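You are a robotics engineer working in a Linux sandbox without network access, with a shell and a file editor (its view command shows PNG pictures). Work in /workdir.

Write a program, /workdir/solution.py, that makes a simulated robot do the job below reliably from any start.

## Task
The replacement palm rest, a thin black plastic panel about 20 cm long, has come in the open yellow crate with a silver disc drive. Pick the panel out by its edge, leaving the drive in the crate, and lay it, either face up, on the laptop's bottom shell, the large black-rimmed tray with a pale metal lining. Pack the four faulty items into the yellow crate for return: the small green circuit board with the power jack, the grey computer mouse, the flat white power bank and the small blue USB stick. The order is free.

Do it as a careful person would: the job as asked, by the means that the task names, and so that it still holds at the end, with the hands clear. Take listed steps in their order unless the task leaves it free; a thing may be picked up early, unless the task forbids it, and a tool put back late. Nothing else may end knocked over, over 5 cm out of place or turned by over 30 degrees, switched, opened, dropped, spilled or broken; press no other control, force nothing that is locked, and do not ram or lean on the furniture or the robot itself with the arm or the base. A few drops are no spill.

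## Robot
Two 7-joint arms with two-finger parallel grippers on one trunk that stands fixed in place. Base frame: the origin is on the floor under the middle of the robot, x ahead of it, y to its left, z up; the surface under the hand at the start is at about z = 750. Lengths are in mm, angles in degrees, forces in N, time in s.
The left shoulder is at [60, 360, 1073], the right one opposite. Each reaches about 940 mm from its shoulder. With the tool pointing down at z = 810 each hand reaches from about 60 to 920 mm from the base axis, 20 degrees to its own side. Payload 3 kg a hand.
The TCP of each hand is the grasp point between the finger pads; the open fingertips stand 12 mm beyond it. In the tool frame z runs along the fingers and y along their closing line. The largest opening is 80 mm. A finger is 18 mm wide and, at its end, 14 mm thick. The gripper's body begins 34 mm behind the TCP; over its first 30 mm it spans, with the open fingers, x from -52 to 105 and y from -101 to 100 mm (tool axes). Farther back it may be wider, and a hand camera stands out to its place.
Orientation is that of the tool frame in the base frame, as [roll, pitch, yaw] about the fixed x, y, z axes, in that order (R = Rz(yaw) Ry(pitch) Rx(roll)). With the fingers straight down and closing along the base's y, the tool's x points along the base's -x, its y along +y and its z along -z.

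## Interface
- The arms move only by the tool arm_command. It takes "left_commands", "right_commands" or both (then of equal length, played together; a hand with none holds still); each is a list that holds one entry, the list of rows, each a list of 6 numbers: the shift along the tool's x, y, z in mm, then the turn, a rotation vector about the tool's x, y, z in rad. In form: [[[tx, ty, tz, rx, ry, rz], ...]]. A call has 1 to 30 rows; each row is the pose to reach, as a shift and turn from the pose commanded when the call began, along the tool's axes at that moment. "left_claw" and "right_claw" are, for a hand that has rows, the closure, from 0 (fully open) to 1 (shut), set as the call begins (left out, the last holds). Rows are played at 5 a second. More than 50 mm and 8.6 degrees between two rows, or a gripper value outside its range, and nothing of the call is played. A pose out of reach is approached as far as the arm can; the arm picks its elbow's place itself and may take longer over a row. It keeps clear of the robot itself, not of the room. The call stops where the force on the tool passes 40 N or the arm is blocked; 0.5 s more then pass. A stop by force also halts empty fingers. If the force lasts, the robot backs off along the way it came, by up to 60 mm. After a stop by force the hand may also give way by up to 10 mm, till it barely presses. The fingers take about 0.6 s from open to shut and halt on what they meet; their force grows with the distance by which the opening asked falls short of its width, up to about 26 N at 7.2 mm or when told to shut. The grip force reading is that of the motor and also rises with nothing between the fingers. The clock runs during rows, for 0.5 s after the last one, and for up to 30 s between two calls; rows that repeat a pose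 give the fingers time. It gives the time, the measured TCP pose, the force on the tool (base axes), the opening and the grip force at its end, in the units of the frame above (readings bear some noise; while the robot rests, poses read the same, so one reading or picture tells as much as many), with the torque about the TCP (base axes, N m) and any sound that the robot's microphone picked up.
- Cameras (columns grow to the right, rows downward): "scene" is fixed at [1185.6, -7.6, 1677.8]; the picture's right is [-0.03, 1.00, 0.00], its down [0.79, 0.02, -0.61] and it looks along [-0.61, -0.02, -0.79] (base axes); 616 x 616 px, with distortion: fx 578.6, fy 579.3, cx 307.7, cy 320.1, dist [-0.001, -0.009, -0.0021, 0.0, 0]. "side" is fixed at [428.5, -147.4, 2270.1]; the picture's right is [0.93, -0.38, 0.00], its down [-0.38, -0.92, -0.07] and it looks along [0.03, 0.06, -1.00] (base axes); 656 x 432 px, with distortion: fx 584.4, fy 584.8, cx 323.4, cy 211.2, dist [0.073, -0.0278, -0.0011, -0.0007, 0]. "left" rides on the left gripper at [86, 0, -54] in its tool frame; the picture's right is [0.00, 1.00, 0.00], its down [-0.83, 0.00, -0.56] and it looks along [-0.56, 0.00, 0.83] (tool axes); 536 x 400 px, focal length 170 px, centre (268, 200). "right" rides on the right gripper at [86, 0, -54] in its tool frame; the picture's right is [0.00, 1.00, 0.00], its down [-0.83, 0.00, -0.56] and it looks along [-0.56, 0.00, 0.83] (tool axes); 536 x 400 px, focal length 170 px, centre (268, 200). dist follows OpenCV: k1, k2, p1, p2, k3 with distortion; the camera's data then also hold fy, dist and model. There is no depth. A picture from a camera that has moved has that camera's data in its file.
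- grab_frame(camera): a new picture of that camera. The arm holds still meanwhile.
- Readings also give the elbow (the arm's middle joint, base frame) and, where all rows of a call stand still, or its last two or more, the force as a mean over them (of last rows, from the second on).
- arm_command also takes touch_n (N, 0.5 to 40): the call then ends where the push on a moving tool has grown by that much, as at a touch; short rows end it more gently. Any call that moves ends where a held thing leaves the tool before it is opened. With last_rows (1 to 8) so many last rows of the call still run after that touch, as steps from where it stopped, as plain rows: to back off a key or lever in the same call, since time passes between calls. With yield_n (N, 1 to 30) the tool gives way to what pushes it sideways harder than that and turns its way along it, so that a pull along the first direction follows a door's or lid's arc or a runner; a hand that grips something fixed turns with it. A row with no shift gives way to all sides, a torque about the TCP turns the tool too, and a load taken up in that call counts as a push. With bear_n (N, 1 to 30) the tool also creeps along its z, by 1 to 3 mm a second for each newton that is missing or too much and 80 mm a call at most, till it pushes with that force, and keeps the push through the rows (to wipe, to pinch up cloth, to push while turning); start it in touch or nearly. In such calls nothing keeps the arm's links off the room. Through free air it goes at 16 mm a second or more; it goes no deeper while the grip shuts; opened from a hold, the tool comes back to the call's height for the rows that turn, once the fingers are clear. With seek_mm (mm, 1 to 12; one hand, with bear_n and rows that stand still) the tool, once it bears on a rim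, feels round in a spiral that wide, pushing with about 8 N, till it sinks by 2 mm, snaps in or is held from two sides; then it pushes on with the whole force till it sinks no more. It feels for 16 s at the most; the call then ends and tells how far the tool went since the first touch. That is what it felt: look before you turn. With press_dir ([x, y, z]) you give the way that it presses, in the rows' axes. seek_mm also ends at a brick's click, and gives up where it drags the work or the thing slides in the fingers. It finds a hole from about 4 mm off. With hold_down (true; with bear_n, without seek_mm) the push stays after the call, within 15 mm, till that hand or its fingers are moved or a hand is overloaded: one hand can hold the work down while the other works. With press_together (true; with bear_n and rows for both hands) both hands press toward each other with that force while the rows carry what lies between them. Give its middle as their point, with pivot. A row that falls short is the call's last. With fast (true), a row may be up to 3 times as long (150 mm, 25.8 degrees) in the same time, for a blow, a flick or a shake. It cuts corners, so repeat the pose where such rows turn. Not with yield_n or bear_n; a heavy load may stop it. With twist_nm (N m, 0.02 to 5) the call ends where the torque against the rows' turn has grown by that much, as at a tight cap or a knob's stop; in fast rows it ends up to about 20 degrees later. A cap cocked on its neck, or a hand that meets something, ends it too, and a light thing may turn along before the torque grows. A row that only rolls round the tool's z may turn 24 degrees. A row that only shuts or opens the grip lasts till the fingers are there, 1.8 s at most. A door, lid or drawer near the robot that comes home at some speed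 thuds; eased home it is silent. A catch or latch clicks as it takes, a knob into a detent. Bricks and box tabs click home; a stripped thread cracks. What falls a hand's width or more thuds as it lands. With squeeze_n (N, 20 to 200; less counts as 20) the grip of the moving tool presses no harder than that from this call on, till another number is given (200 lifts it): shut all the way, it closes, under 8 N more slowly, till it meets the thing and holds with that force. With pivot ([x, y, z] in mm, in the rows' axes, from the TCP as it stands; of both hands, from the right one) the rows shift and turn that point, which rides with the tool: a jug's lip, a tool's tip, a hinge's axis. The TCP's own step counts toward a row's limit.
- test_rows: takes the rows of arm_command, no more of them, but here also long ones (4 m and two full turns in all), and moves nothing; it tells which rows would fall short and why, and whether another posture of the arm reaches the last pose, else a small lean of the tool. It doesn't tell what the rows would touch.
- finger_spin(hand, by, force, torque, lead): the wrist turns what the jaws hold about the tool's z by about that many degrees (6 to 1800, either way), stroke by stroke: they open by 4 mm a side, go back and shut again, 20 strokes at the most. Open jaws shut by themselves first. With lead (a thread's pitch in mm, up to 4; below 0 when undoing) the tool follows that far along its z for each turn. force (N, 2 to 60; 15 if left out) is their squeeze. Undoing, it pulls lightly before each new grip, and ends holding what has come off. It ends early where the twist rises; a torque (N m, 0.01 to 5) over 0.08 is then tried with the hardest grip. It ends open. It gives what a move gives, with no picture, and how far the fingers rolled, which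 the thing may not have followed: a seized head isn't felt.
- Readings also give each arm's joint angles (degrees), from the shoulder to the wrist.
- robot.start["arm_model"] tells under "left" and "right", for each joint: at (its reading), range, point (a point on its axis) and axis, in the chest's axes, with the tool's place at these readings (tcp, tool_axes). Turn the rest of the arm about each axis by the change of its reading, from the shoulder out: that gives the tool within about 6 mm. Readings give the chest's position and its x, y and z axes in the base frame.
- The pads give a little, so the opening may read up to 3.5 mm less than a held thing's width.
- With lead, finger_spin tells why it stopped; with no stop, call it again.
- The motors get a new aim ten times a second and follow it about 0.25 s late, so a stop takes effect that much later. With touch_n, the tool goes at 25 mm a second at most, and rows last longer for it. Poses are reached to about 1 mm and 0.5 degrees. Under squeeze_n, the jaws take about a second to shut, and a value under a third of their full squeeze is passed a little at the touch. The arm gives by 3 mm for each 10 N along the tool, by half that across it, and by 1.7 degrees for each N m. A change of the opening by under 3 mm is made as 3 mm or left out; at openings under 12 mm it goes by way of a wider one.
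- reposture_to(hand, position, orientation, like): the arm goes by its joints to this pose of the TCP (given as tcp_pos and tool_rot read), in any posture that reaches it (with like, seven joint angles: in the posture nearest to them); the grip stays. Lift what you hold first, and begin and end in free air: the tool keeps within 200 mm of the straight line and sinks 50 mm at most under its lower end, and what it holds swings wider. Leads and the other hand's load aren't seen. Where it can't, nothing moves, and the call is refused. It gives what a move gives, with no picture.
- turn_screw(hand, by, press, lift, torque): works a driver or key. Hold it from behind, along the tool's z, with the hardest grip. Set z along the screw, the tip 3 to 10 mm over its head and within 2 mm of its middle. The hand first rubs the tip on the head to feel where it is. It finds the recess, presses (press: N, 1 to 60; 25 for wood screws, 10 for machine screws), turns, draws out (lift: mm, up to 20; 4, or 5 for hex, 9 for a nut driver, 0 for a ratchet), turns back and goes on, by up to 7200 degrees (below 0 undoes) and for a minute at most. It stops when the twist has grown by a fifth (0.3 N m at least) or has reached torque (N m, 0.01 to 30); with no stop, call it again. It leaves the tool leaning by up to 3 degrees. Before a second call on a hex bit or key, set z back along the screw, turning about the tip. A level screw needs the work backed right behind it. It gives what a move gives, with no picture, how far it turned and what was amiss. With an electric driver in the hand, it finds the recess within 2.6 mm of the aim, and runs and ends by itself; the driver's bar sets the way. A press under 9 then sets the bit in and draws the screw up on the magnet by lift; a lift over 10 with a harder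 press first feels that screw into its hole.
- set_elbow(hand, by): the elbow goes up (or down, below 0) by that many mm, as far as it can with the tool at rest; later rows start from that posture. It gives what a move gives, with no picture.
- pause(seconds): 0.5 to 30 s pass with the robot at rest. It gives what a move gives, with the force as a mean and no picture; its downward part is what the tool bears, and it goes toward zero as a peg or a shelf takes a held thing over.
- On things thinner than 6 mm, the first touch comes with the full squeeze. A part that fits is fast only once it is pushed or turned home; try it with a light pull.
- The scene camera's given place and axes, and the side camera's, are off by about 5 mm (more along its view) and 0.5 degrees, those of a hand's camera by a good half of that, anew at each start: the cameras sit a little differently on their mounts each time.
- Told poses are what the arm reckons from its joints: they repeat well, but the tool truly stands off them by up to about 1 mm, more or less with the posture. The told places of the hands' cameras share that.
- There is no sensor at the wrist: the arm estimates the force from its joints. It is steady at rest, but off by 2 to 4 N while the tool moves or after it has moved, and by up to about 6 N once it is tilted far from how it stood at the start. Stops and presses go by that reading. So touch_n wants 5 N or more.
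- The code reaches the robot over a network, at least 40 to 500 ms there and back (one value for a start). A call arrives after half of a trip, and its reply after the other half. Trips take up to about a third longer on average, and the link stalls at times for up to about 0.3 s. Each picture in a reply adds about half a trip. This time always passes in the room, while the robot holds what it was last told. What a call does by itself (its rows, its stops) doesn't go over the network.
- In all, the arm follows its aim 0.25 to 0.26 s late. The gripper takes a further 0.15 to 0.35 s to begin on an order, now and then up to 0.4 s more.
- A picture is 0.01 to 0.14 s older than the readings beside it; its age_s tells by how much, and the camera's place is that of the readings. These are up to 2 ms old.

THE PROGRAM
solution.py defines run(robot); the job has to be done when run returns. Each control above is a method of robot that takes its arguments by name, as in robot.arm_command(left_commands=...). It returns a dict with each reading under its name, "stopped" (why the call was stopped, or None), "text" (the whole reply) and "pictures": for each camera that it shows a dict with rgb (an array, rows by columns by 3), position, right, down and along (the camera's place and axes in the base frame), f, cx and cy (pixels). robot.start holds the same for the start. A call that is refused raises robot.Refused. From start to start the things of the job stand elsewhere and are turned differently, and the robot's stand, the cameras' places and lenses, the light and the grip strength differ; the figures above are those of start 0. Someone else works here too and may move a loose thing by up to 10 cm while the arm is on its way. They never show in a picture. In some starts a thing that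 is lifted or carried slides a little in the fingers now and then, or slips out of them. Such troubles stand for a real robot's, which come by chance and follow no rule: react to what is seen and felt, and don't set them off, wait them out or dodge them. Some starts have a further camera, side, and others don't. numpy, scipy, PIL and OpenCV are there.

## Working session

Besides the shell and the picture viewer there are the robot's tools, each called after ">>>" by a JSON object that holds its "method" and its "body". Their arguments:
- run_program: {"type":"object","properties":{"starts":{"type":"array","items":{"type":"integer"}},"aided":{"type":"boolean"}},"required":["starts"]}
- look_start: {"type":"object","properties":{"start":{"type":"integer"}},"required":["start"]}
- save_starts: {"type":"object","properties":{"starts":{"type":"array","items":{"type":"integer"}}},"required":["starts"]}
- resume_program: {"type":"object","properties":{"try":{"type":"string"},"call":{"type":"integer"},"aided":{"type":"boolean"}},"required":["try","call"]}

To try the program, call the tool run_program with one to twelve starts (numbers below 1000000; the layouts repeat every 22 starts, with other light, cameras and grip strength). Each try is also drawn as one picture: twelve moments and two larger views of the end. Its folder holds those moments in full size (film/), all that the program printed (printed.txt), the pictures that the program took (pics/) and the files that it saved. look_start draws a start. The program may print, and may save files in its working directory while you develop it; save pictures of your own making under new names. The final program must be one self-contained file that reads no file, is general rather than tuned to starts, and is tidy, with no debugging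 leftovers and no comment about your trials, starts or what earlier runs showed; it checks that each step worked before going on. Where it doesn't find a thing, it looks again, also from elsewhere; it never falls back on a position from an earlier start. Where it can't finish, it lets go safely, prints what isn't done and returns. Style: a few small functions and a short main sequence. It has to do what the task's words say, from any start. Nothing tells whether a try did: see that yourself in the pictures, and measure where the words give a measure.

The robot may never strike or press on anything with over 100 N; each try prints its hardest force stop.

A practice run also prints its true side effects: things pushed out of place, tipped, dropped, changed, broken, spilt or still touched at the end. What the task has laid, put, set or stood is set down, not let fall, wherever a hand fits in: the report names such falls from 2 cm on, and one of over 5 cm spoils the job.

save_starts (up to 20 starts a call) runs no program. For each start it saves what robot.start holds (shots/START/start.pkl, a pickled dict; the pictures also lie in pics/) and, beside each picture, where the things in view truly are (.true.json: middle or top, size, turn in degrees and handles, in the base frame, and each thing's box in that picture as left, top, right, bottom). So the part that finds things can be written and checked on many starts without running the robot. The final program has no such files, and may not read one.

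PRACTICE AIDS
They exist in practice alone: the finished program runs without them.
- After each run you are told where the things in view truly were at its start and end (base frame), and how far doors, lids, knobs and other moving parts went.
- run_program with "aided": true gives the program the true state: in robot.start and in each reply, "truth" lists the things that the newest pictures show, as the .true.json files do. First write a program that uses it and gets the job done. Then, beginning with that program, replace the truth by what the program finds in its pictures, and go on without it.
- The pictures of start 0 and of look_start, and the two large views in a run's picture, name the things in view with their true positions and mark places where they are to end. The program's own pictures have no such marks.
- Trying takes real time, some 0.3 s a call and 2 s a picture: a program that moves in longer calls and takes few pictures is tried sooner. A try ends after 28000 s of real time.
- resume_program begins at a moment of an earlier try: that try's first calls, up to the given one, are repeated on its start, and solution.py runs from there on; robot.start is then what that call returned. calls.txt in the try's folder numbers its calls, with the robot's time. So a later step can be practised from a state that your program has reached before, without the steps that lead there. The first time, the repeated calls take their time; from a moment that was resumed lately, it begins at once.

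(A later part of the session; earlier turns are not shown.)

```bash
cd /workdir; ls; wc -l src/*.py; dev/lg 032_start138 | head -150
```

```text
dev
mk
pics
runs
shots
solution.py
src
start0
v
  120 src/a_geom.py
   61 src/b_view.py
  196 src/c_find.py
  104 src/d_flat.py
  247 src/e_arm.py
  226 src/f_panel.py
  156 src/g_pack.py
  216 src/h_main.py
 1326 total
 1.3 1 #1 arm r 3 [ 584.1 -135.2 1240.4] [ 180. 0. -180.] w 80.0 F [-0.6, 0.2, -0.3] q [19 2 4 91 0 87 23] 
 5.0 5 #2 arm r 15 [ 329.5 -570. 1239.6] [ 180. 0. -180.] w 80.0 F [-0.3, 1.1, 1.2] q [ 1 -44 -25 129 -17 92 -19] 
 6.7 6 #3 arm l 5 [ 453.3 329.4 1110.3] [-180. -28. 180.] w 80.0 F [2.5, 1.8, 1.9] q [ 2 -10 2 122 2 96 3] 
 9.3 9 #5 arm l 8 [ 615. 148.5 1040.5] [180. -6. 165.] w 80.0 F [0.2, 0.5, 0.6] q [ 11 13 10 105 -2 68 7] 
 10.7 11 #7 arm l 2 [ 615.1 148.1 1077.8] [180. -6. 165.] w 80.0 F [-0.4, -0.7, -0.7] q [ 11 11 10 102 -2 73 7] 
 12.7 12 #8 arm l 7 [ 416. 60.4 1078.3] [180. -20. 150.] w 80.0 F [2.3, 1.6, 0.1] q [ 20 -2 19 118 4 84 8] 
 12.7 14 #9 camera_mount [ 2.5 0.5 -1.7 0. 0. -0.2]
 14.9 15 #10 arm l 5 [ 416.4 61.2 1239.7] [180. -20. 150.] w 80.0 F [1.6, 1.3, -1.7] q [ 19 -3 19 95 4 108 8] 
 18.8 17 #11 arm l 15 [ 331.8 570.3 1241.7] [180. -0. 180.] w 80.0 F [-0.1, 1.7, -0.2] q [ -4 -42 -22 128 -15 92 -22] 
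 21.3 19 #12 arm r 9 [ 453.2 -329.9 1109.8] [-180. -28. 180.] w 80.0 F [1.2, -0.4, 0.2] q [ 12 -10 -8 121 1 97 4] 
 23.9 22 #14 arm r 8 [ 616.5 -147.7 1040.8] [-180. -6. -165.] w 80.0 F [0.5, -1, 0] q [ 20 13 1 105 0 68 6] 
 25.3 25 #16 arm r 2 [ 615.7 -148.2 1077.5] [-180. -6. -165.] w 80.0 F [0, -0.7, -0.6] q [ 20 11 1 102 0 73 6] 
 27.3 27 #17 arm r 7 [ 415.5 -60. 1078.6] [-180. -20. -150.] w 80.0 F [1, -1, -1.1] q [ 28 -2 10 117 3 85 8] 
 27.3 28 #18 camera_mount [-2.4 -0.9 -8.2 0. 0. 0.3]
 27.3 31 #18 find_crate (([456.2, 13.4, 750. , 0. , 0. , -99.4]), (18.4), ([454, 16, 812], -99, 0))
 27.3 33 #18 find_shape ('shell', ([783., 30., 750., 89.]), 0.65, ([781, 33, 775], 90, 0), 'pic', 6)
 27.3 38 #18 find_shape ('USB stick', ([534., 164., 750., 110.]), 0.65, ([529, 174, 754], 112, 0), 'pic', 6)
 27.3 43 #18 find_shape ('circuit board', ([389.8, 183. , 750. , 10. ]), 0.62, ([387, 185, 757], 10, 0), 'pic', 6)
 27.3 46 #18 find_shape ('power bank', ([544.2, 524.2, 750. , 98. ]), 0.97, ([541, 528, 758], -171, 0), 'pic', 6)
 27.3 48 #18 find_shape ('mouse', ([ 408., -366., 750., 105.]), 0.73, ([405, -365, 769], 15, 0), 'pic', 6)
 27.3 50 #18 find_shape ('drive', ([262.8, 283.6, 750. , -90.4]), 0.29, ([406, -8, 890], -173, 0), 'pic', 6)
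 36.7 55 #19 arm r 6 [ 402.8 23.5 1074.7] [180. -10. 170.] w 80.0 F [0.8, -1.2, 1.5] q [ 31 -3 14 120 10 68 51] 
 38.0 57 #21 arm r 1 [ 402.6 23.2 1081. ] [180. -10. 170.] w 80.0 F [1, -0.6, -2] q [ 31 -3 14 120 10 69 51] 
 40.4 59 #22 arm r 9 [ 456.8 14.5 1081.5] [ 180. -24. -130.] w 80.0 F [0.4, -1.6, -0.7] q [30 15 16 95 -6 95 -3] 
 43.1 62 #24 arm r 8 [ 466.1 -90.7 1078. ] [-180. 0. -85.] w 80.0 F [-0.2, 2.2, -0.3] q [ 23 -11 10 130 2 61 -63] 
 45.1 65 #26 arm r 5 [ 466. -91. 1240.1] [-180. 0. -85.] w 80.0 F [0.4, -1.2, -0.7] q [ 26 -13 6 108 1 84 -62] 
 48.8 69 #27 arm r 15 [ 330.2 -569.5 1239.8] [ 180. 0. -180.] w 80.0 F [2.4, 0, 1.7] q [-11 -41 -18 129 -12 91 -25] 
 52.9 72 #28 arm l 17 [ 402.7 3.9 1075.2] [ 180. -10. -170.] w 80.0 F [-0.3, 1.1, 1.5] q [ 12 -6 30 123 12 69 47] 
 54.1 74 #30 arm l 1 [ 403.8 3.3 1081. ] [-180. -10. -170.] w 80.0 F [0.6, 0.9, -0.7] q [ 12 -7 30 123 12 70 47] 
 56.6 76 #31 arm l 9 [ 457. 12.9 1080.8] [-180. -24. 130.] w 80.0 F [-1.4, 0.9, 1.7] q [ 14 13 31 100 -8 93 -3] 
 59.3 78 #33 arm l 8 [ 465.4 117.2 1078.8] [180. -0. 85.] w 80.0 F [-0.5, 0.1, 0.3] q [ 8 -14 21 132 6 61 -69] 
 59.3 83 #34 find_crate (([454.7, 14.1, 750. , 0. , 0. , -99.5]), (18.8), ([454, 16, 812], -99, 0))
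 59.3 94 #34 find_panel (([411. , -1.6, 881.5, 0. , 0. , -0.2]), (61.8), ([410, 0, 881], -180, 0))
 59.3 95 #34 find_shape ('drive', ([408. , -8.6, 884. , 6.8]), 0.91, ([406, -8, 890], -173, 0), 'pic', 12)
 72.4 119 #35 arm l 5 [ 465.1 118. 1239.7] [180. -0. 85.] w 80.0 F [-0.2, 1.1, 0.6] q [ 9 -17 19 111 5 85 -69] 
 76.1 122 #36 arm l 14 [ 330.4 570.6 1239.3] [-180. 0. -180.] w 80.0 F [0.1, 0.8, -1.3] q [-27 -38 -7 129 -4 89 -33] 
 79.7 124 #37 arm r 14 [ 432.4 -131.9 1117.1] [ 90. -0. -170.] w 80.0 F [1.8, 2.5, -0.8] q [ 23 -12 -20 147 82 91 -45] 
 82.4 126 #38 arm r 6 [ 432.5 -131.9 1117.4] [ 90. -0. -170.] w 32.2 F [1, 1.2, 1.1] q [ 23 -12 -20 147 83 91 -45] 
 84.3 127 #39 arm r 6 [ 432.9 -132. 909.1] [ 90. 0. -170.] w 32.2 F [1, 1.1, 0.4] q [ 23 23 -20 141 87 99 -74] 
 87.8 130 #40 arm r 9 [425.9 -91.5 880. ] [ 90. 0. -170.] w 32.2 F [0.3, 0.2, 0.9] q [ 24 28 -15 140 93 96 -76] 
 90.2 133 #41 arm r 6 [425.4 -92. 880. ] [ 90. 0. -170.] w 8.7 F [2.1, 1.1, 0.7] q [ 24 27 -15 140 93 96 -76] 
 90.2 133 #41 INHAND palm rest [-0.5 1.3 93.3] tilt 0
 95.1 144 #42 truth moved palm rest [410, 0, 881] -> [449, -16, 871] 170.0 27
 95.1 144 #42 truth moved parts bin [454, 16, 812] -> [456, 24, 812] -99.0 0
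 95.1 144 #42 truth moved disc drive [406, -8, 890] -> [453, 36, 854] 171.0 27
 95.1 144 #42 arm r 21 [451. -99.9 911.8] [116. -4. 179.] w 9.0 F [1.1, 0.7, -4] q [ 32 7 -15 146 92 61 -55] 
 100.0 156 #43 truth moved palm rest [449, -16, 871] -> [448, -16, 854] 171.0 71
 100.0 156 #43 truth moved disc drive [453, 36, 854] -> [452, 44, 801] 171.0 42
 100.0 156 #43 arm r 21 [459.5 -49.7 941.2] [161. -10. 174.] w 8.7 F [-0.8, -0.3, 1] q [ 43 3 -9 137 34 40 15] 
 104.9 167 #44 truth moved disc drive [452, 44, 801] -> [450, 29, 760] 170.0 0
 104.9 167 #44 arm r 21 [ 416. -49.9 1097.5] [170. 4. 170.] w 8.7 F [-0.6, 1.4, -2.3] q [ 46 -19 -6 138 1 51 50] 
 104.9 167 #44 take_panel (([ 15. , -90.3]), ([-0.2, 1. ]))
 108.1 174 #45 arm r 11 [ 797.3 -35.4 1100.3] [ 120. -5. -172.] w 8.7 F [1.8, 1.7, -2.8] q [ 17 55 -14 44 72 88 -3] 
 110.0 178 #46 truth moved palm rest [783, 46, 1055] -> [781, 45, 873] 179.0 30
 110.0 178 #46 arm r 6 [795.5 -36.2 917.6] [ 119. -5. -172.] w 8.7 F [0.3, 1.7, 1.4] q [ 18 64 -13 52 75 81 -18] 
 112.7 183 #47 truth moved palm rest [781, 45, 873] -> [783, 48, 829] 180.0 26
 112.7 183 #47 arm r 7 [796.6 -35.7 868.6] [ 118. -4. -172.] w 9.3 F [3.3, 2.4, 4.1] q [ 17 70 -11 48 76 80 -21] 
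 112.7 183 #47 INHAND palm rest [-1.1 5. 93.4] tilt 26
 116.3 187 #48 truth moved palm rest [783, 48, 829] -> [782, 42, 809] -179.0 18
 116.3 187 #48 arm r 6 [796.8 -35.5 868.8] [ 118. -4. -172.] w 80.0 F [2.5, 0, -1.1] q [ 17 71 -11 47 76 80 -21] 
 120.5 192 #49 truth moved palm rest [782, 42, 809] -> [781, 45, 788] 180.0 2
 120.5 192 #49 arm r 17 [796.6 -37.5 826.7] [150. -1. 179.] w 80.0 F [1.6, 0.4, 0.7] q [ 32 65 -24 59 60 60 -7] 
 124.6 196 #50 arm r 17 [796.4 -61.1 886.7] [168. 0. 179.] w 80.0 F [0.2, 0.2, -0.1] q [ 39 63 -36 57 47 68 4] 
 127.5 198 #51 arm r 11 [ 688.2 -103.8 1240.9] [168. -0. 179.] w 80.0 F [0.2, -0.3, 0.1] q [ 49 29 -47 63 32 94 11] 
 132.3 202 #52 arm r 17 [ 330.4 -569. 1239.9] [-180. 0. 180.] w 80.0 F [0.6, -0.8, 0.8] q [ 36 -62 -39 126 -36 106 4] 
 137.2 205 #53 arm l 21 [714.3 30.6 999. ] [ 180. -10. -180.] w 80.0 F [0.3, 1.1, -1.2] q [ 11 50 26 56 -15 87 33] 
 137.2 206 #54 find_flat_panel (([790., 34., 779., 90.]), 0.78, ([781, 45, 788], 180, 2), 'pic', 13)
 139.2 208 #55 arm l 3 [ 685.4 44.1 1074.3] [ 180. -10. -180.] w 80.0 F [1, 0.8, -1.1] q [ 8 39 28 63 -12 90 33] 
 141.9 210 #56 arm l 9 [ 400.2 5.4 1074.2] [-180. -10. -170.] w 80.0 F [-0.1, 0.4, 0.3] q [ 7 -8 35 124 13 68 46] 
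 143.1 212 #58 arm l 1 [ 400.1 5.4 1080.7] [-180. -10. -170.] w 80.0 F [1.2, -0.2, -1.3] q [ 7 -8 35 124 13 70 46] 
 145.6 213 #59 arm l 9 [ 455. 13.7 1082. ] [-180. -24. 130.] w 80.0 F [-1.3, 1.3, 0.3] q [ 6 14 40 100 -10 94 -1] 
 148.2 217 #61 arm l 8 [ 463.8 117.9 1078.6] [180. 0. 85.] w 80.0 F [2.9, 0.9, 0] q [ 0 -15 29 132 8 62 -71] 
 148.2 219 #62 find_crate (([ 457. , 21.5, 750. , 0. , 0. , -100.1]), (41.1), ([456, 24, 812], -100, 0))
 150.8 221 #63 arm l 5 [432.1 13.6 988.6] [180. -26. 85.] w 80.0 F [-2.7, 2.3, 1.5] q [ 8 13 43 117 -27 76 -31] 
 150.8 222 #64 find_shape ('drive', ([449.7, 25.8, 754. , -10.1]), 0.88, ([450, 29, 760], 170, 0), 'pic', 17)
 150.8 222 #64 find_shape ('drive', ([ 448.5, 25. , 770. , -100.1]), 0.75, ([450, 29, 760], 170, 0), 'pic', 17)
 150.8 222 #64 find_shape ('drive', ([ 443.5, 42.2, 790. , -100.1]), 0.61, ([450, 29, 760], 170, 0), 'pic', 17)
 150.8 222 #64 see_packed ('drive', True)
 155.2 225 #65 arm l 14 [530.4 163.4 990.2] [-180. -20. 180.] w 80.0 F [1, 0, -0.7] q [ -5 10 26 116 3 73 20] 
 155.2 227 #66 find_shape ('USB stick', ([533.3, 165.4, 750. , 110. ]), 0.82, ([529, 174, 754], 112, 0), 'pic', 18)
 155.2 227 #66 find_shape ('USB stick', ([529.1, 175.6, 750. , 115. ]), 0.63, ([529, 174, 754], 112, 0), 'pic', 18)
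 155.2 229 #66 best_ways (560, 17, ((26.9), 16.4, 'right'))
 160.4 234 #67 arm l 8 [ 528.8 162.6 1240.3] [-180. -20. 179.] w 80.0 F [1.2, 0.2, -0.5] q [ -4 5 25 86 6 108 22] 
 163.7 236 #68 arm l 13 [ 328.4 568.7 1240.9] [-180. 0. -180.] w 80.0 F [0.6, 1.3, 0.9] q [-24 -39 -9 130 -6 90 -31] 
 169.9 243 #69 arm r 24 [524.4 184.3 982.1] [180. -30. -70.] w 80.0 F [0.6, -1.5, -1.8] q [ 69 52 -24 56 -6 90 -58] 
 172.3 246 #70 arm r 8 [526.7 184. 791.2] [180. -30. -70.] w 80.0 F [0.4, -1.3, -0.9] q [ 68 67 -22 58 -4 76 -53] 
 172.3 247 #71 find_shape ('USB stick', ([532.6, 167.3, 750. , 112. ]), 0.79, ([529, 174, 754], 112, 0), 'pic', 19)
 175.6 250 #72 arm r 6 [526.3 184.6 790.7] [180. -30. -70.] w 48.0 F [0.4, -1.6, 0.7] q [ 68 67 -22 58 -4 76 -53] 
 177.2 251 #73 arm r 3 [526.7 183.7 767.2] [180. -30. -70.] w 48.0 F [0.9, -1.4, 1.4] q [ 67 69 -21 56 -4 74 -52] 
 179.7 253 #74 arm r 6 [526.8 183.8 767.4] [180. -30. -70.] w 17.1 F [0.7, -1.4, 1.1] q [ 67 69 -21 56 -4 74 -52] 
 179.7 253 #74 INHAND usb stick [ 2.7 0.3 15.9] tilt 1
 179.7 253 #74 pick ('right', 18, ([-19.5, -0.2, -17.4, -0.1, 30. , -0.1]))
 184.2 258 #75 arm r 19 [388.5 18.2 932.7] [-180. -8. -100.] w 17.1 F [0.2, -0.3, -1.6] q [ 79 8 -30 131 0 49 -30] 
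 184.2 259 #76 fit_crate [-3.7 -0.6 0. 0. 0. -0.2] 28.1 [ 457.1 25.2 -100.3] ([456, 24, 812], -100, 0)
 187.9 264 #77 truth moved usb stick [388, 13, 917] -> [396, 56, 776] 44.0 90
 187.9 264 #77 arm r 19 [389.8 18.2 861.9] [-180. -8. -100.] w 0.0 F [-0.2, -0.7, 0.8] q [ 79 17 -28 132 6 40 -34] row 10 (right hand): the held thing left the tool; the commanded pose is no
 187.9 264 #77 PRINT Setback: the right arm was stopped: row 10 (right hand): the held thing left the tool; the commanded pose is now the measured one
 189.8 265 #78 arm r 6 [389.8 18.2 862. ] [-180. -8. -100.] w 0.0 F [-0.1, -0.8, 0.8] q [ 79 17 -28 132 6 40 -34] 
 191.2 266 #79 arm r 4 [389.4 19.6 919.9] [-180. -8. -100.] w 0.0 F [0.4, -0.3, -0.3] q [ 80 10 -30 131 1 47 -30] 
 193.9 268 #80 arm r 6 [390.3 20.1 920. ] [-180. -8. -100.] w 80.0 F [1.3, 0.3, 0.1] q [ 80 10 -30 131 1 48 -30] 
 196.7 271 #81 arm r 10 [ 389.4 20.7 1240.4] [-180. -8. -100.] w 80.0 F [0.2, -0.4, -0.1] q [ 76 -6 -24 99 -6 94 -27] 
 200.7 275 #82 arm r 17 [ 330.3 -570.8 1241. ] [-180. 0. -180.] w 80.0 F [0.2, 0.8, 0] q [ 38 -64 -40 126 -37 107 5] 
 204.5 278 #83 arm l 15 [530.1 165.6 987.5] [ 180. -20. -180.] w 80.0 F [0.1, 0.7, 0.3] q [ -4 10 26 117 3 73 20] 
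 204.5 280 #84 find_shape ('USB stick', ([377.3, 132.3, 750. , 30. ]), 0, ([396, 56, 776], 44, 90), 'pic', 21)
 204.5 280 #84 find_shape ('USB stick', ([390.8, 154.1, 750. , 5. ]), 0, ([396, 56, 776], 44, 90), 'pic', 21)
 206.7 282 #85 arm l 4 [416. 150.6 990.4] [-180. -20. -180.] w 80.0 F [0.8, 0.9, 1.1] q [ -2 -8 28 137 13 69 19] 
 206.7 283 #86 find_shape ('USB stick', ([410.3, -41.2, 750. , 155. ]), 0, ([396, 56, 776], 44, 90), 'pic', 22)
 206.7 284 #86 find_shape ('USB stick', ([399.3, 120.5, 750. , 165. ]), 0, ([396, 56, 776], 44, 90), 'pic', 22)
 209.9 286 #87 arm l 8 [675.9 149.1 990. ] [180. -20. 180.] w 80.0 F [0.7, 0.5, 1.5] q [ 0 37 24 78 -7 87 23] 
 209.9 287 #88 find_shape ('USB stick', ([472., -58., 750., -5.]), 0, ([396, 56, 776], 44, 90), 'pic', 23)
 209.9 288 #88 find_shape ('USB stick', ([472., -58., 750., -5.]), 0, ([396, 56, 776], 44, 90), 'pic', 23)
 213.8 292 #89 arm l 12 [414.8 449.1 990.2] [-180. -20. -180.] w 80.0 F [2.7, -1.6, 2.3] q [-23 -14 10 144 -2 69 -12] 
 213.8 293 #90 find_shape ('USB stick', ([212., 242., 750., -5.]), 0, ([396, 56, 776], 44, 90), 'pic', 24)
 213.8 294 #90 find_shape ('USB stick', ([212., 242., 750., -5.]), 0, ([396, 56, 776], 44, 90), 'pic', 24)
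 216.9 296 #91 arm l 8 [676.3 449.8 990.1] [-180. -20. -180.] w 80.0 F [0, 0.8, 0.4] q [-19 31 14 86 -9 85 -3] 
 216.9 298 #92 find_shape ('USB stick', ([472., 242., 750., -5.]), 0, ([396, 56, 776], 44, 90), 'pic', 25)
 216.9 298 #92 find_shape ('USB stick', ([722., 330., 750., 85.]), 0, ([396, 56, 776], 44, 90), 'pic', 25)
 220.2 301 #93 arm l 8 [ 627.7 441.2 1239.5] [ 180. -20. -180.] w 80.0 F [-0.3, 1.2, 1.1] q [-17 21 14 63 -7 116 -5] 
 223.6 304 #94 arm l 10 [ 330.8 571.1 1239.6] [-180. -0. 180.] w 80.0 F [1.2, 1.1, -1] q [-32 -38 -4 129 -3 89 -35] 
 227.3 308 #95 arm r 15 [ 416.5 -150.3 988.8] [-180. -20. 180.] w 80.0 F [0.1, -1.9, -0.5] q [ 74 -9 -46 137 3 67 28] 
 227.3 309 #96 find_shape ('USB stick', ([410.7, -42.7, 750. , 170. ]), 0, ([396, 56, 776], 44, 90), 'pic', 26)
 227.3 309 #96 find_shape ('USB stick', ([397.8, -38.3, 750. , 160. ]), 0, ([396, 56, 776], 44, 90), 'pic', 26)
 230.4 313 #97 arm r 8 [ 676. -149.8 989.5] [180. -20. 180.] w 80.0 F [1, -2.3, 0] q [ 46 43 -43 76 30 93 2] 
 230.4 314 #98 find_shape ('USB stick', ([ 744.7, -132.7, 750. , 170. ]), 0, ([396, 56, 776], 44, 90), 'pic', 27)
 230.4 315 #98 find_shape ('USB stick', ([ 682.7, -196.7, 750. , 0. ]), 0, ([396, 56, 776], 44, 90), 'pic', 27)
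 234.2 318 #99 arm r 12 [ 417.2 -450.4 989. ] [ 180. -20. -180.] w 80.0 F [0.7, 0.5, 0.1] q [ 48 -25 -58 143 -24 74 7] 
 234.2 319 #100 find_shape ('USB stick', ([ 212., -658., 750., -5.]), 0, ([396, 56, 776], 44, 90), 'pic', 28)
 234.2 319 #100 find_shape ('USB stick', ([ 212., -658., 750., -5.]), 0, ([396, 56, 776], 44, 90), 'pic', 28)
 237.2 321 #101 arm r 8 [ 676.1 -450. 988.6] [180. -20. 180.] w 80.0 F [0.2, 0.1, 1] q [ 31 41 -52 85 25 88 -24] 
 237.2 323 #102 find_shape ('USB stick', ([ 472., -658., 750., -5.]), 0, ([396, 56, 776], 44, 90), 'pic', 29)
 237.2 323 #102 find_shape ('USB stick', ([ 472., -658., 750., -5.]), 0, ([396, 56, 776], 44, 90), 'pic', 29)
 241.8 328 #103 arm r 16 [444.9 26.8 989.3] [-180. -26. 180.] w 80.0 F [-0.9, -1.6, -1] q [ 81 22 -46 107 30 82 24] 
 241.8 329 #104 find_shape ('USB stick', ([396.4, 50.4, 754. , 39.8]), 0.38, ([396, 56, 776], 44, 90), 'pic', 30)
 241.8 329 #104 find_shape ('USB stick', ([393.7, 51.8, 754. , 42.8]), 0.81, ([396, 56, 776], 44, 90), 'pic', 30)
 241.8 329 #104 find_shape ('USB stick', ([391.4, 53.5, 770. , 42.8]), 0.38, ([396, 56, 776], 44, 90), 'pic', 30)
 241.8 329 #104 find_shape ('USB stick', ([393.7, 50.4, 770. , 42.8]), 0.74, ([396, 56, 776], 44, 90), 'pic', 30)
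 241.8 329 #104 find_shape ('USB stick', ([391.8, 52.1, 790. , 39.8]), 0.33, ([396, 56, 776], 44, 90), 'pic', 30)
 241.8 329 #104 find_shape ('USB stick', ([395.7, 51.5, 790. , 42.8]), 0.67, ([396, 56, 776], 44, 90), 'pic', 30)
 241.8 329 #104 see_packed ('USB stick', True)
 244.9 331 #105 arm r 8 [ 445.3 26.4 1239.6] [-180. -26. 180.] w 80.0 F [1.5, -1.7, 1.2] q [ 76 17 -47 76 26 114 34] 
 249.2 337 #106 arm r 18 [ 330.9 -570.7 1239.8] [-180. -0. -180.] w 80.0 F [1.7, -0.3, 1.2] q [ 52 -74 -41 124 -44 117 15] 
 253.4 339 #107 arm l 14 [387.5 183.3 990.7] [-180. -20. -180.] w 80.0 F [1.1, 0.5, 1.3] q [-16 -18 40 144 19 70 11] 
 253.4 340 #108 find_shape ('circuit board', ([389.7, 184. , 750. , 10. ]), 0.93, ([387, 185, 757], 10, 0), 'pic', 31)
 253.4 344 #108 best_ways (880, 27, ((38.9), 31, 'right'))
 259.0 349 #109 arm l 8 [ 387.1 183.1 1239.9] [-180. -19. -180.] w 80.0 F [2.4, 0.5, -0.5] q [-17 -26 31 113 17 108 12] 
 262.8 351 #110 arm l 12 [ 330.6 569.2 1241.6] [180. -0. 180.] w 80.0 F [-0.2, -0.1, -0.3] q [-27 -38 -8 129 -5 90 -33] 
 269.1 355 #111 arm r 24 [403.3 189.5 981.6] [ 180. -30. -140.] w 80.0 F [-0.4, -1.3, 1.4] q [ 80 51 -42 62 34 107 2] 
 271.5 356 #112 arm r 8 [401.1 187. 797.4] [-180. -30. -140.] w 80.0 F [1.3, -3.4, -0.7] q [ 78 64 -37 68 37 90 0] 
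 271.5 357 #113 find_shape ('circuit board', ([387.5, 184.6, 750. , 10. ]), 0.85, ([387, 185, 757], 10, 0), 'pic', 32)
 274.9 359 #114 arm r 6 [400.7 188.2 796.9] [-180. -30. -140.] w 70.1 F [0.9, -2.3, 1] q [ 78 64 -36 67 37 90 0] 
```

```bash
cd /workdir; cat src/g_pack.py
```

```text
# ---------------------------------------------------------------- the faulty items

def level_under(points, solids, margin=0):
    """The height in the crate of whatever lies under each point, or within a margin of it."""
    level = np.full(points.shape[:-1], CRATE_FLOOR)
    for T, half in solids:
        over = np.all(abs(apply(inv(T), points))[..., :2] < half[:2] + margin, -1)
        level = np.where(over, np.maximum(level, T[2, 3] + half[2]), level)
    return level


@functools.cache
def deepest_poses(opening):
    """Tool poses in the crate's frame with the gripper along it and the camera over a side wall, each as deep as it goes."""
    wall, across, along, pitch = combinations([0, 180], np.arange(-20, 45, 4), np.arange(-71, 2, 6), [0, 8, 16, 24])
    tools, heights = shift(y=along) @ spin(Z, wall) @ shift(-across) @ DOWN @ spin(Y, pitch), np.arange(18, 80, 2)[:, None]
    walls = [(T, half + [3, 2, 0]) for T, half in (block(low, high) for low, high in CRATE_WALLS)]
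    floor = ((clearance(shift(z=heights) @ tools, hand(opening), walls) < 0.5) * heights).max(0) + 2
    return (shift(z=floor.clip(18)) @ tools)[floor < 78]


def stow_paths(scene, shape, grips):
    """For each grip, the best tool path down into the crate with the camera over either side wall; and their costs."""
    _, half = shape.solid(np.eye(4))
    opening = min(round(2 * half @ abs(grips[0, :3, 1])) + 8, 80)
    tools, packed = deepest_poses(opening), scene.packed.values()
    places, fingers = tools @ inv(grips)[:, None], apply(tools, grid([-10, 10], [-opening / 2 - 17, opening / 2 + 17], [12]).reshape(-1, 3))
    corners = apply(places, grid([-1, -0.5, 0, 0.5, 1], [-1, 0, 1], [0, 2]).reshape(-1, 3) * half)
    middles, under = (places @ pose(half * Z))[..., :3, 3], level_under(corners, packed)
    early = np.maximum((under - corners[..., 2]).max(-1), (level_under(fingers, packed) - fingers[..., 2]).max(-1)).clip(0)
    fall, room = middles[..., 2] + early - half[2] - level_under(middles, packed), CRATE_INSIDE - abs(corners[..., 0]).max(-1)
    tight, slopes = half[0] > CRATE_INSIDE - 5, np.degrees(np.arcsin(places[..., 2, 0]))
    cost = 0.2 * fall + 2 * (fall - 16).clip(0) + 0.1 * abs(slopes) + 0.25 * under.max(-1) + 0.15 * np.ptp(under, axis=-1)
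    across, along = (33, -65) if half[0] < 40 else (0, 0)
    cost += 0.3 * abs(abs(middles[..., 0]) - across) + 0.25 * abs(middles[..., 1] - along)
    cost[room < (-1.5 if tight else 5)] = np.inf
    best = np.stack([np.argsort(np.where(side * tools[:, 0, 0] > 0, cost, np.inf))[:, :10] for side in (-1, 1)], 1)
    chosen = np.arange(len(grips))[:, None, None], best
    steeper = tight * (np.copysign(np.maximum(abs(slopes[chosen]), 34), slopes[chosen]) - slopes[chosen])
    entries = places[chosen] @ pose(half * Z) @ spin(Y, -steeper) @ pose(-half * Z) @ grips[:, None, None]
    spare = np.maximum(early[chosen], (level_under(corners[chosen], packed, 10) - corners[chosen][..., 2]).max(-1)) + 6
    entries, ends = scene.crate @ shift(z=spare + 1.2 * abs(steeper)) @ entries, scene.crate @ tools[best]
    paths = np.concatenate([blend(raised(entries, HOVER), entries, 6), blend(entries, shift(z=spare) @ ends, 2), ends[..., None, :, :]], -3)
    way_in = clearance(paths[..., 2:8, :, :], hand(opening), scene.walls()).min(-1)
    cost = np.where(way_in > 2, cost[chosen] + (5 - way_in).clip(0), np.inf)
    return paths[(*np.indices(cost.shape[:2]), cost.argmin(-1))][:, :, 3:], cost.min(-1)


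def carry_paths(scene, shape, starts, ends, grips):
    """Tool paths from one place to above another, bowed away from the robot and the bench's edge, that hold the thing
    no higher than need be to pass the others and the crate's rim."""
    bow = (460 - (starts + ends)[:, 0, 3] / 2).clip(0, 0.35 * norm((ends - starts)[:, :2, 3], axis=1))
    tools = shift(np.outer(bow, np.sin(np.linspace(0, np.pi, 15)))) @ np.concatenate([starts[:, None], blend(starts, ends, 14)], 1)
    lowest = apply(tools @ inv(grips)[:, None], grid([-1, 1], [-1, 1], [0]).reshape(-1, 3) * shape.solid(np.eye(4))[1])[..., 2].min(-1)
    wanted = np.interp(scene.gap(tools[..., :3, 3]), [125, 200], [TABLE + CRATE_RIM + 22, TABLE + 55])
    return shift(z=wanted - np.minimum(lowest, tools[..., 2, 3] - 15)) @ tools


def pack_paths(scene, shape):
    """Tool paths that come down round the thing, carry it and lower it into the crate; their costs; and its width in each grip."""
    paths, costs, widths = [], [], []
    place = scene.places[shape]
    for quarter, width, length in ((0, shape.width, shape.length), (90, shape.length + shape.plug, shape.width)):
        if width > 70:
            continue
        reach = np.clip(length / 2 - max(9, 1.4 * shape.radius), 0, 30)
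        yaw, along, pitch = combinations([quarter, quarter + 180], np.linspace(-reach, reach, 1 + 2 * int(reach / 7)), [-12, 0, 15, 30, 45])
        tips = spin(Z, yaw) @ shift(along, 0, max(2.5, shape.height - 41) + 9 * abs(np.sin(np.radians(pitch))))
        aims = DOWN @ spin(Y, pitch) @ shift(z=-12)
        stows, stowing = stow_paths(scene, shape, tips @ aims)
        for skew in (0, -15, 15, -30, 30) if width < 45 and length < 70 else (0, -10, 10) if width < 65 else (0,):
            tools = place @ tips @ spin(Z, skew) @ aims
            ways = np.concatenate([raised(tools, HOVER)[:, None], blend(raised(tools, HOVER), tools, 8)], 1)
            parts = hand(min(width + 30, 80))
            room = np.minimum(clearance(ways, parts, scene.solids(but=shape)[1:]).min(1), 3 * clearance(tools, parts, [shape.solid(place)]) + (width > 45) * abs(skew))
            cost = 0.12 * abs(pitch) + 0.1 * abs(along) + 0.3 * abs(skew) + 0.08 * quarter + (15 - room).clip(0)
            cost += (-clearance(tools, parts, scene.clutter())).clip(0, 15)
            off_the_end = abs(along) + width / 2 * np.tan(np.radians(abs(skew))) > length / 2 - 7
            cost[(room < 3) | (clearance(tools, parts, [BENCH]) < 2) | off_the_end] = np.inf
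            for side in (0, 1):
                carries = carry_paths(scene, shape, tools, stows[:, side, 0], tips @ aims)
                paths += list(np.concatenate([ways, blend(tools, carries[:, 0], 3)[:, :2], carries, stows[:, side]], 1))
                costs += list(cost + stowing[:, side] + 0.02 * norm(offset(tools, stows[:, side, 0])[:, 3:], axis=1))
                widths += [width] * len(tools)
    return paths, costs, widths


def pick(arms, scene, shape):
    """Grip a thing on the bench; gives the arm and its path from there into the crate."""
    paths, costs, widths = pack_paths(scene, shape)
    arm, n = approach(arms, paths, costs, scene.solids())
    tool, width, play = paths[n][8], widths[n], 8 + 0.55 * shape.height
    arm.follow([shift(z=min(shape.height, 45) + 15) @ tool], 25)
    place, score = find_shape([arm.view()], shape, scene.places[shape], (play, 12), angles=(-5, 0, 5))
    if arm.doubt < 2 and (score < 0.3 * shape.sure or np.any(abs(offset(place, scene.places[shape])) > [play, 7, 1, 1, 1, 8])):
        raise Setback(f'the {shape.name} has moved')
    if width < 50:
        arm.grip(width + 30)
    if arm.feel([tool]) and arm.pose[2, 3] > tool[2, 3] + 0.3 * min(shape.height, 20):
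        raise Setback(f'the fingers came down on something beside the {shape.name}')
    arm.way_back, squeeze = paths[n][:7:-1], max(width - 18, 0)
    if not squeeze + 5 < arm.grip(squeeze) < width + 10:
        raise Setback(f'the fingers missed the {shape.name}')
    return arm, paths[n][11:]


def stow(arm, scene, shape, path):
    """Carry the held thing over the crate, lower it until it rests or the hand goes no deeper, and let it go."""
    held = arm.width
    arm.follow(path[:15], 30, 8)
    scene.crate, above, entry, level, end = check_crate(arm, scene) @ [scene.crate, *path[[14, -4, -2, -1]]]
    arm.feel([entry, level, end])
    if arm.pose[2, 3] > TABLE + CRATE_RIM - 25:
        raise Setback(f'the {shape.name} caught on the way into the crate')
    if arm.width < min(held - 8, held / 2):
        raise Slip(f'the {shape.name} slipped out')
    del scene.places[shape]
    arm.grip(min(arm.width + 10, 80))
    arm.follow([shift(z=10) @ arm.pose, raised(shift(z=10) @ entry, arm.pose[2, 3] + 10), above], 20, 5)
    arm.grip(80)


def drag_paths(scene, shape):
    """Tool paths that set the shut fingers on top of the thing and draw it along the bench into the open; and their costs."""
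    place, others = scene.places[shape], scene.solids(but=shape)[1:]
    heading, far = combinations(range(0, 360, 15), [50, 80, 110, 140])
    moves = pose(far[:, None] * turn(Z, heading)[:, :, 0])
    ends, sweep = (moves @ place)[:, :3, 3], clearance(blend(place, moves @ place, 6), [shape.solid(np.eye(4))], others)
    cost = (130 - scene.gap(ends)).clip(0) + 0.5 * (50 - sweep[:, -1]) + 2 * (5 - sweep).clip(0).sum(1) + 0.1 * far
    cost[abs(ends[:, 0] - 450) > max(abs(place[0, 3] - 450) + 5, 70)] = np.inf
    along, across, yaw, pitch = combinations([-0.25, 0, 0.25], [-0.2, 0, 0.2], range(0, 360, 30), [-15, 0, 30, 55])
    tips = place @ shift(along * shape.length, across * shape.width, shape.height)
    tools = tips @ spin(Z, yaw) @ DOWN @ spin(Y, pitch) @ shift(9 * np.sign(pitch), 0, -12)
    paths, costs = [], []
    for n in np.argsort(cost)[:3]:
        ways = np.concatenate([raised(tools, HOVER)[:, None], blend(raised(tools, HOVER), tools, 8), blend(tools, moves[n] @ tools, 5)], 1)
        room = clearance(ways, hand(0), [BENCH, *others]).min(1)
        paths += list(ways)
        costs += list(np.where(room > 2, 0.2 * cost[n] + 20 * abs(along) + 30 * abs(across) + 0.08 * abs(pitch) + (8 - room).clip(0), np.inf))
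    return paths, costs


def drag(arms, scene, shape):
    """Draw a thing that the hand can't get round away from what is in the way."""
    paths, costs = drag_paths(scene, shape)
    arm, n = approach(arms, paths, costs, scene.solids())
    start, arm.way_back = paths[n][8], None
    move = paths[n][-1] @ inv(start)
    arm.grip(0)
    arm.follow([shift(z=20) @ start], 25)
    if arm.feel([shift(z=-0.6 * shape.height) @ start]):
        pressed = shift(z=-2.5) @ arm.pose
        arm.follow([pressed, move @ pressed], 8)
        scene.places[shape] = move @ scene.places[shape]
    arm.let_go()
```

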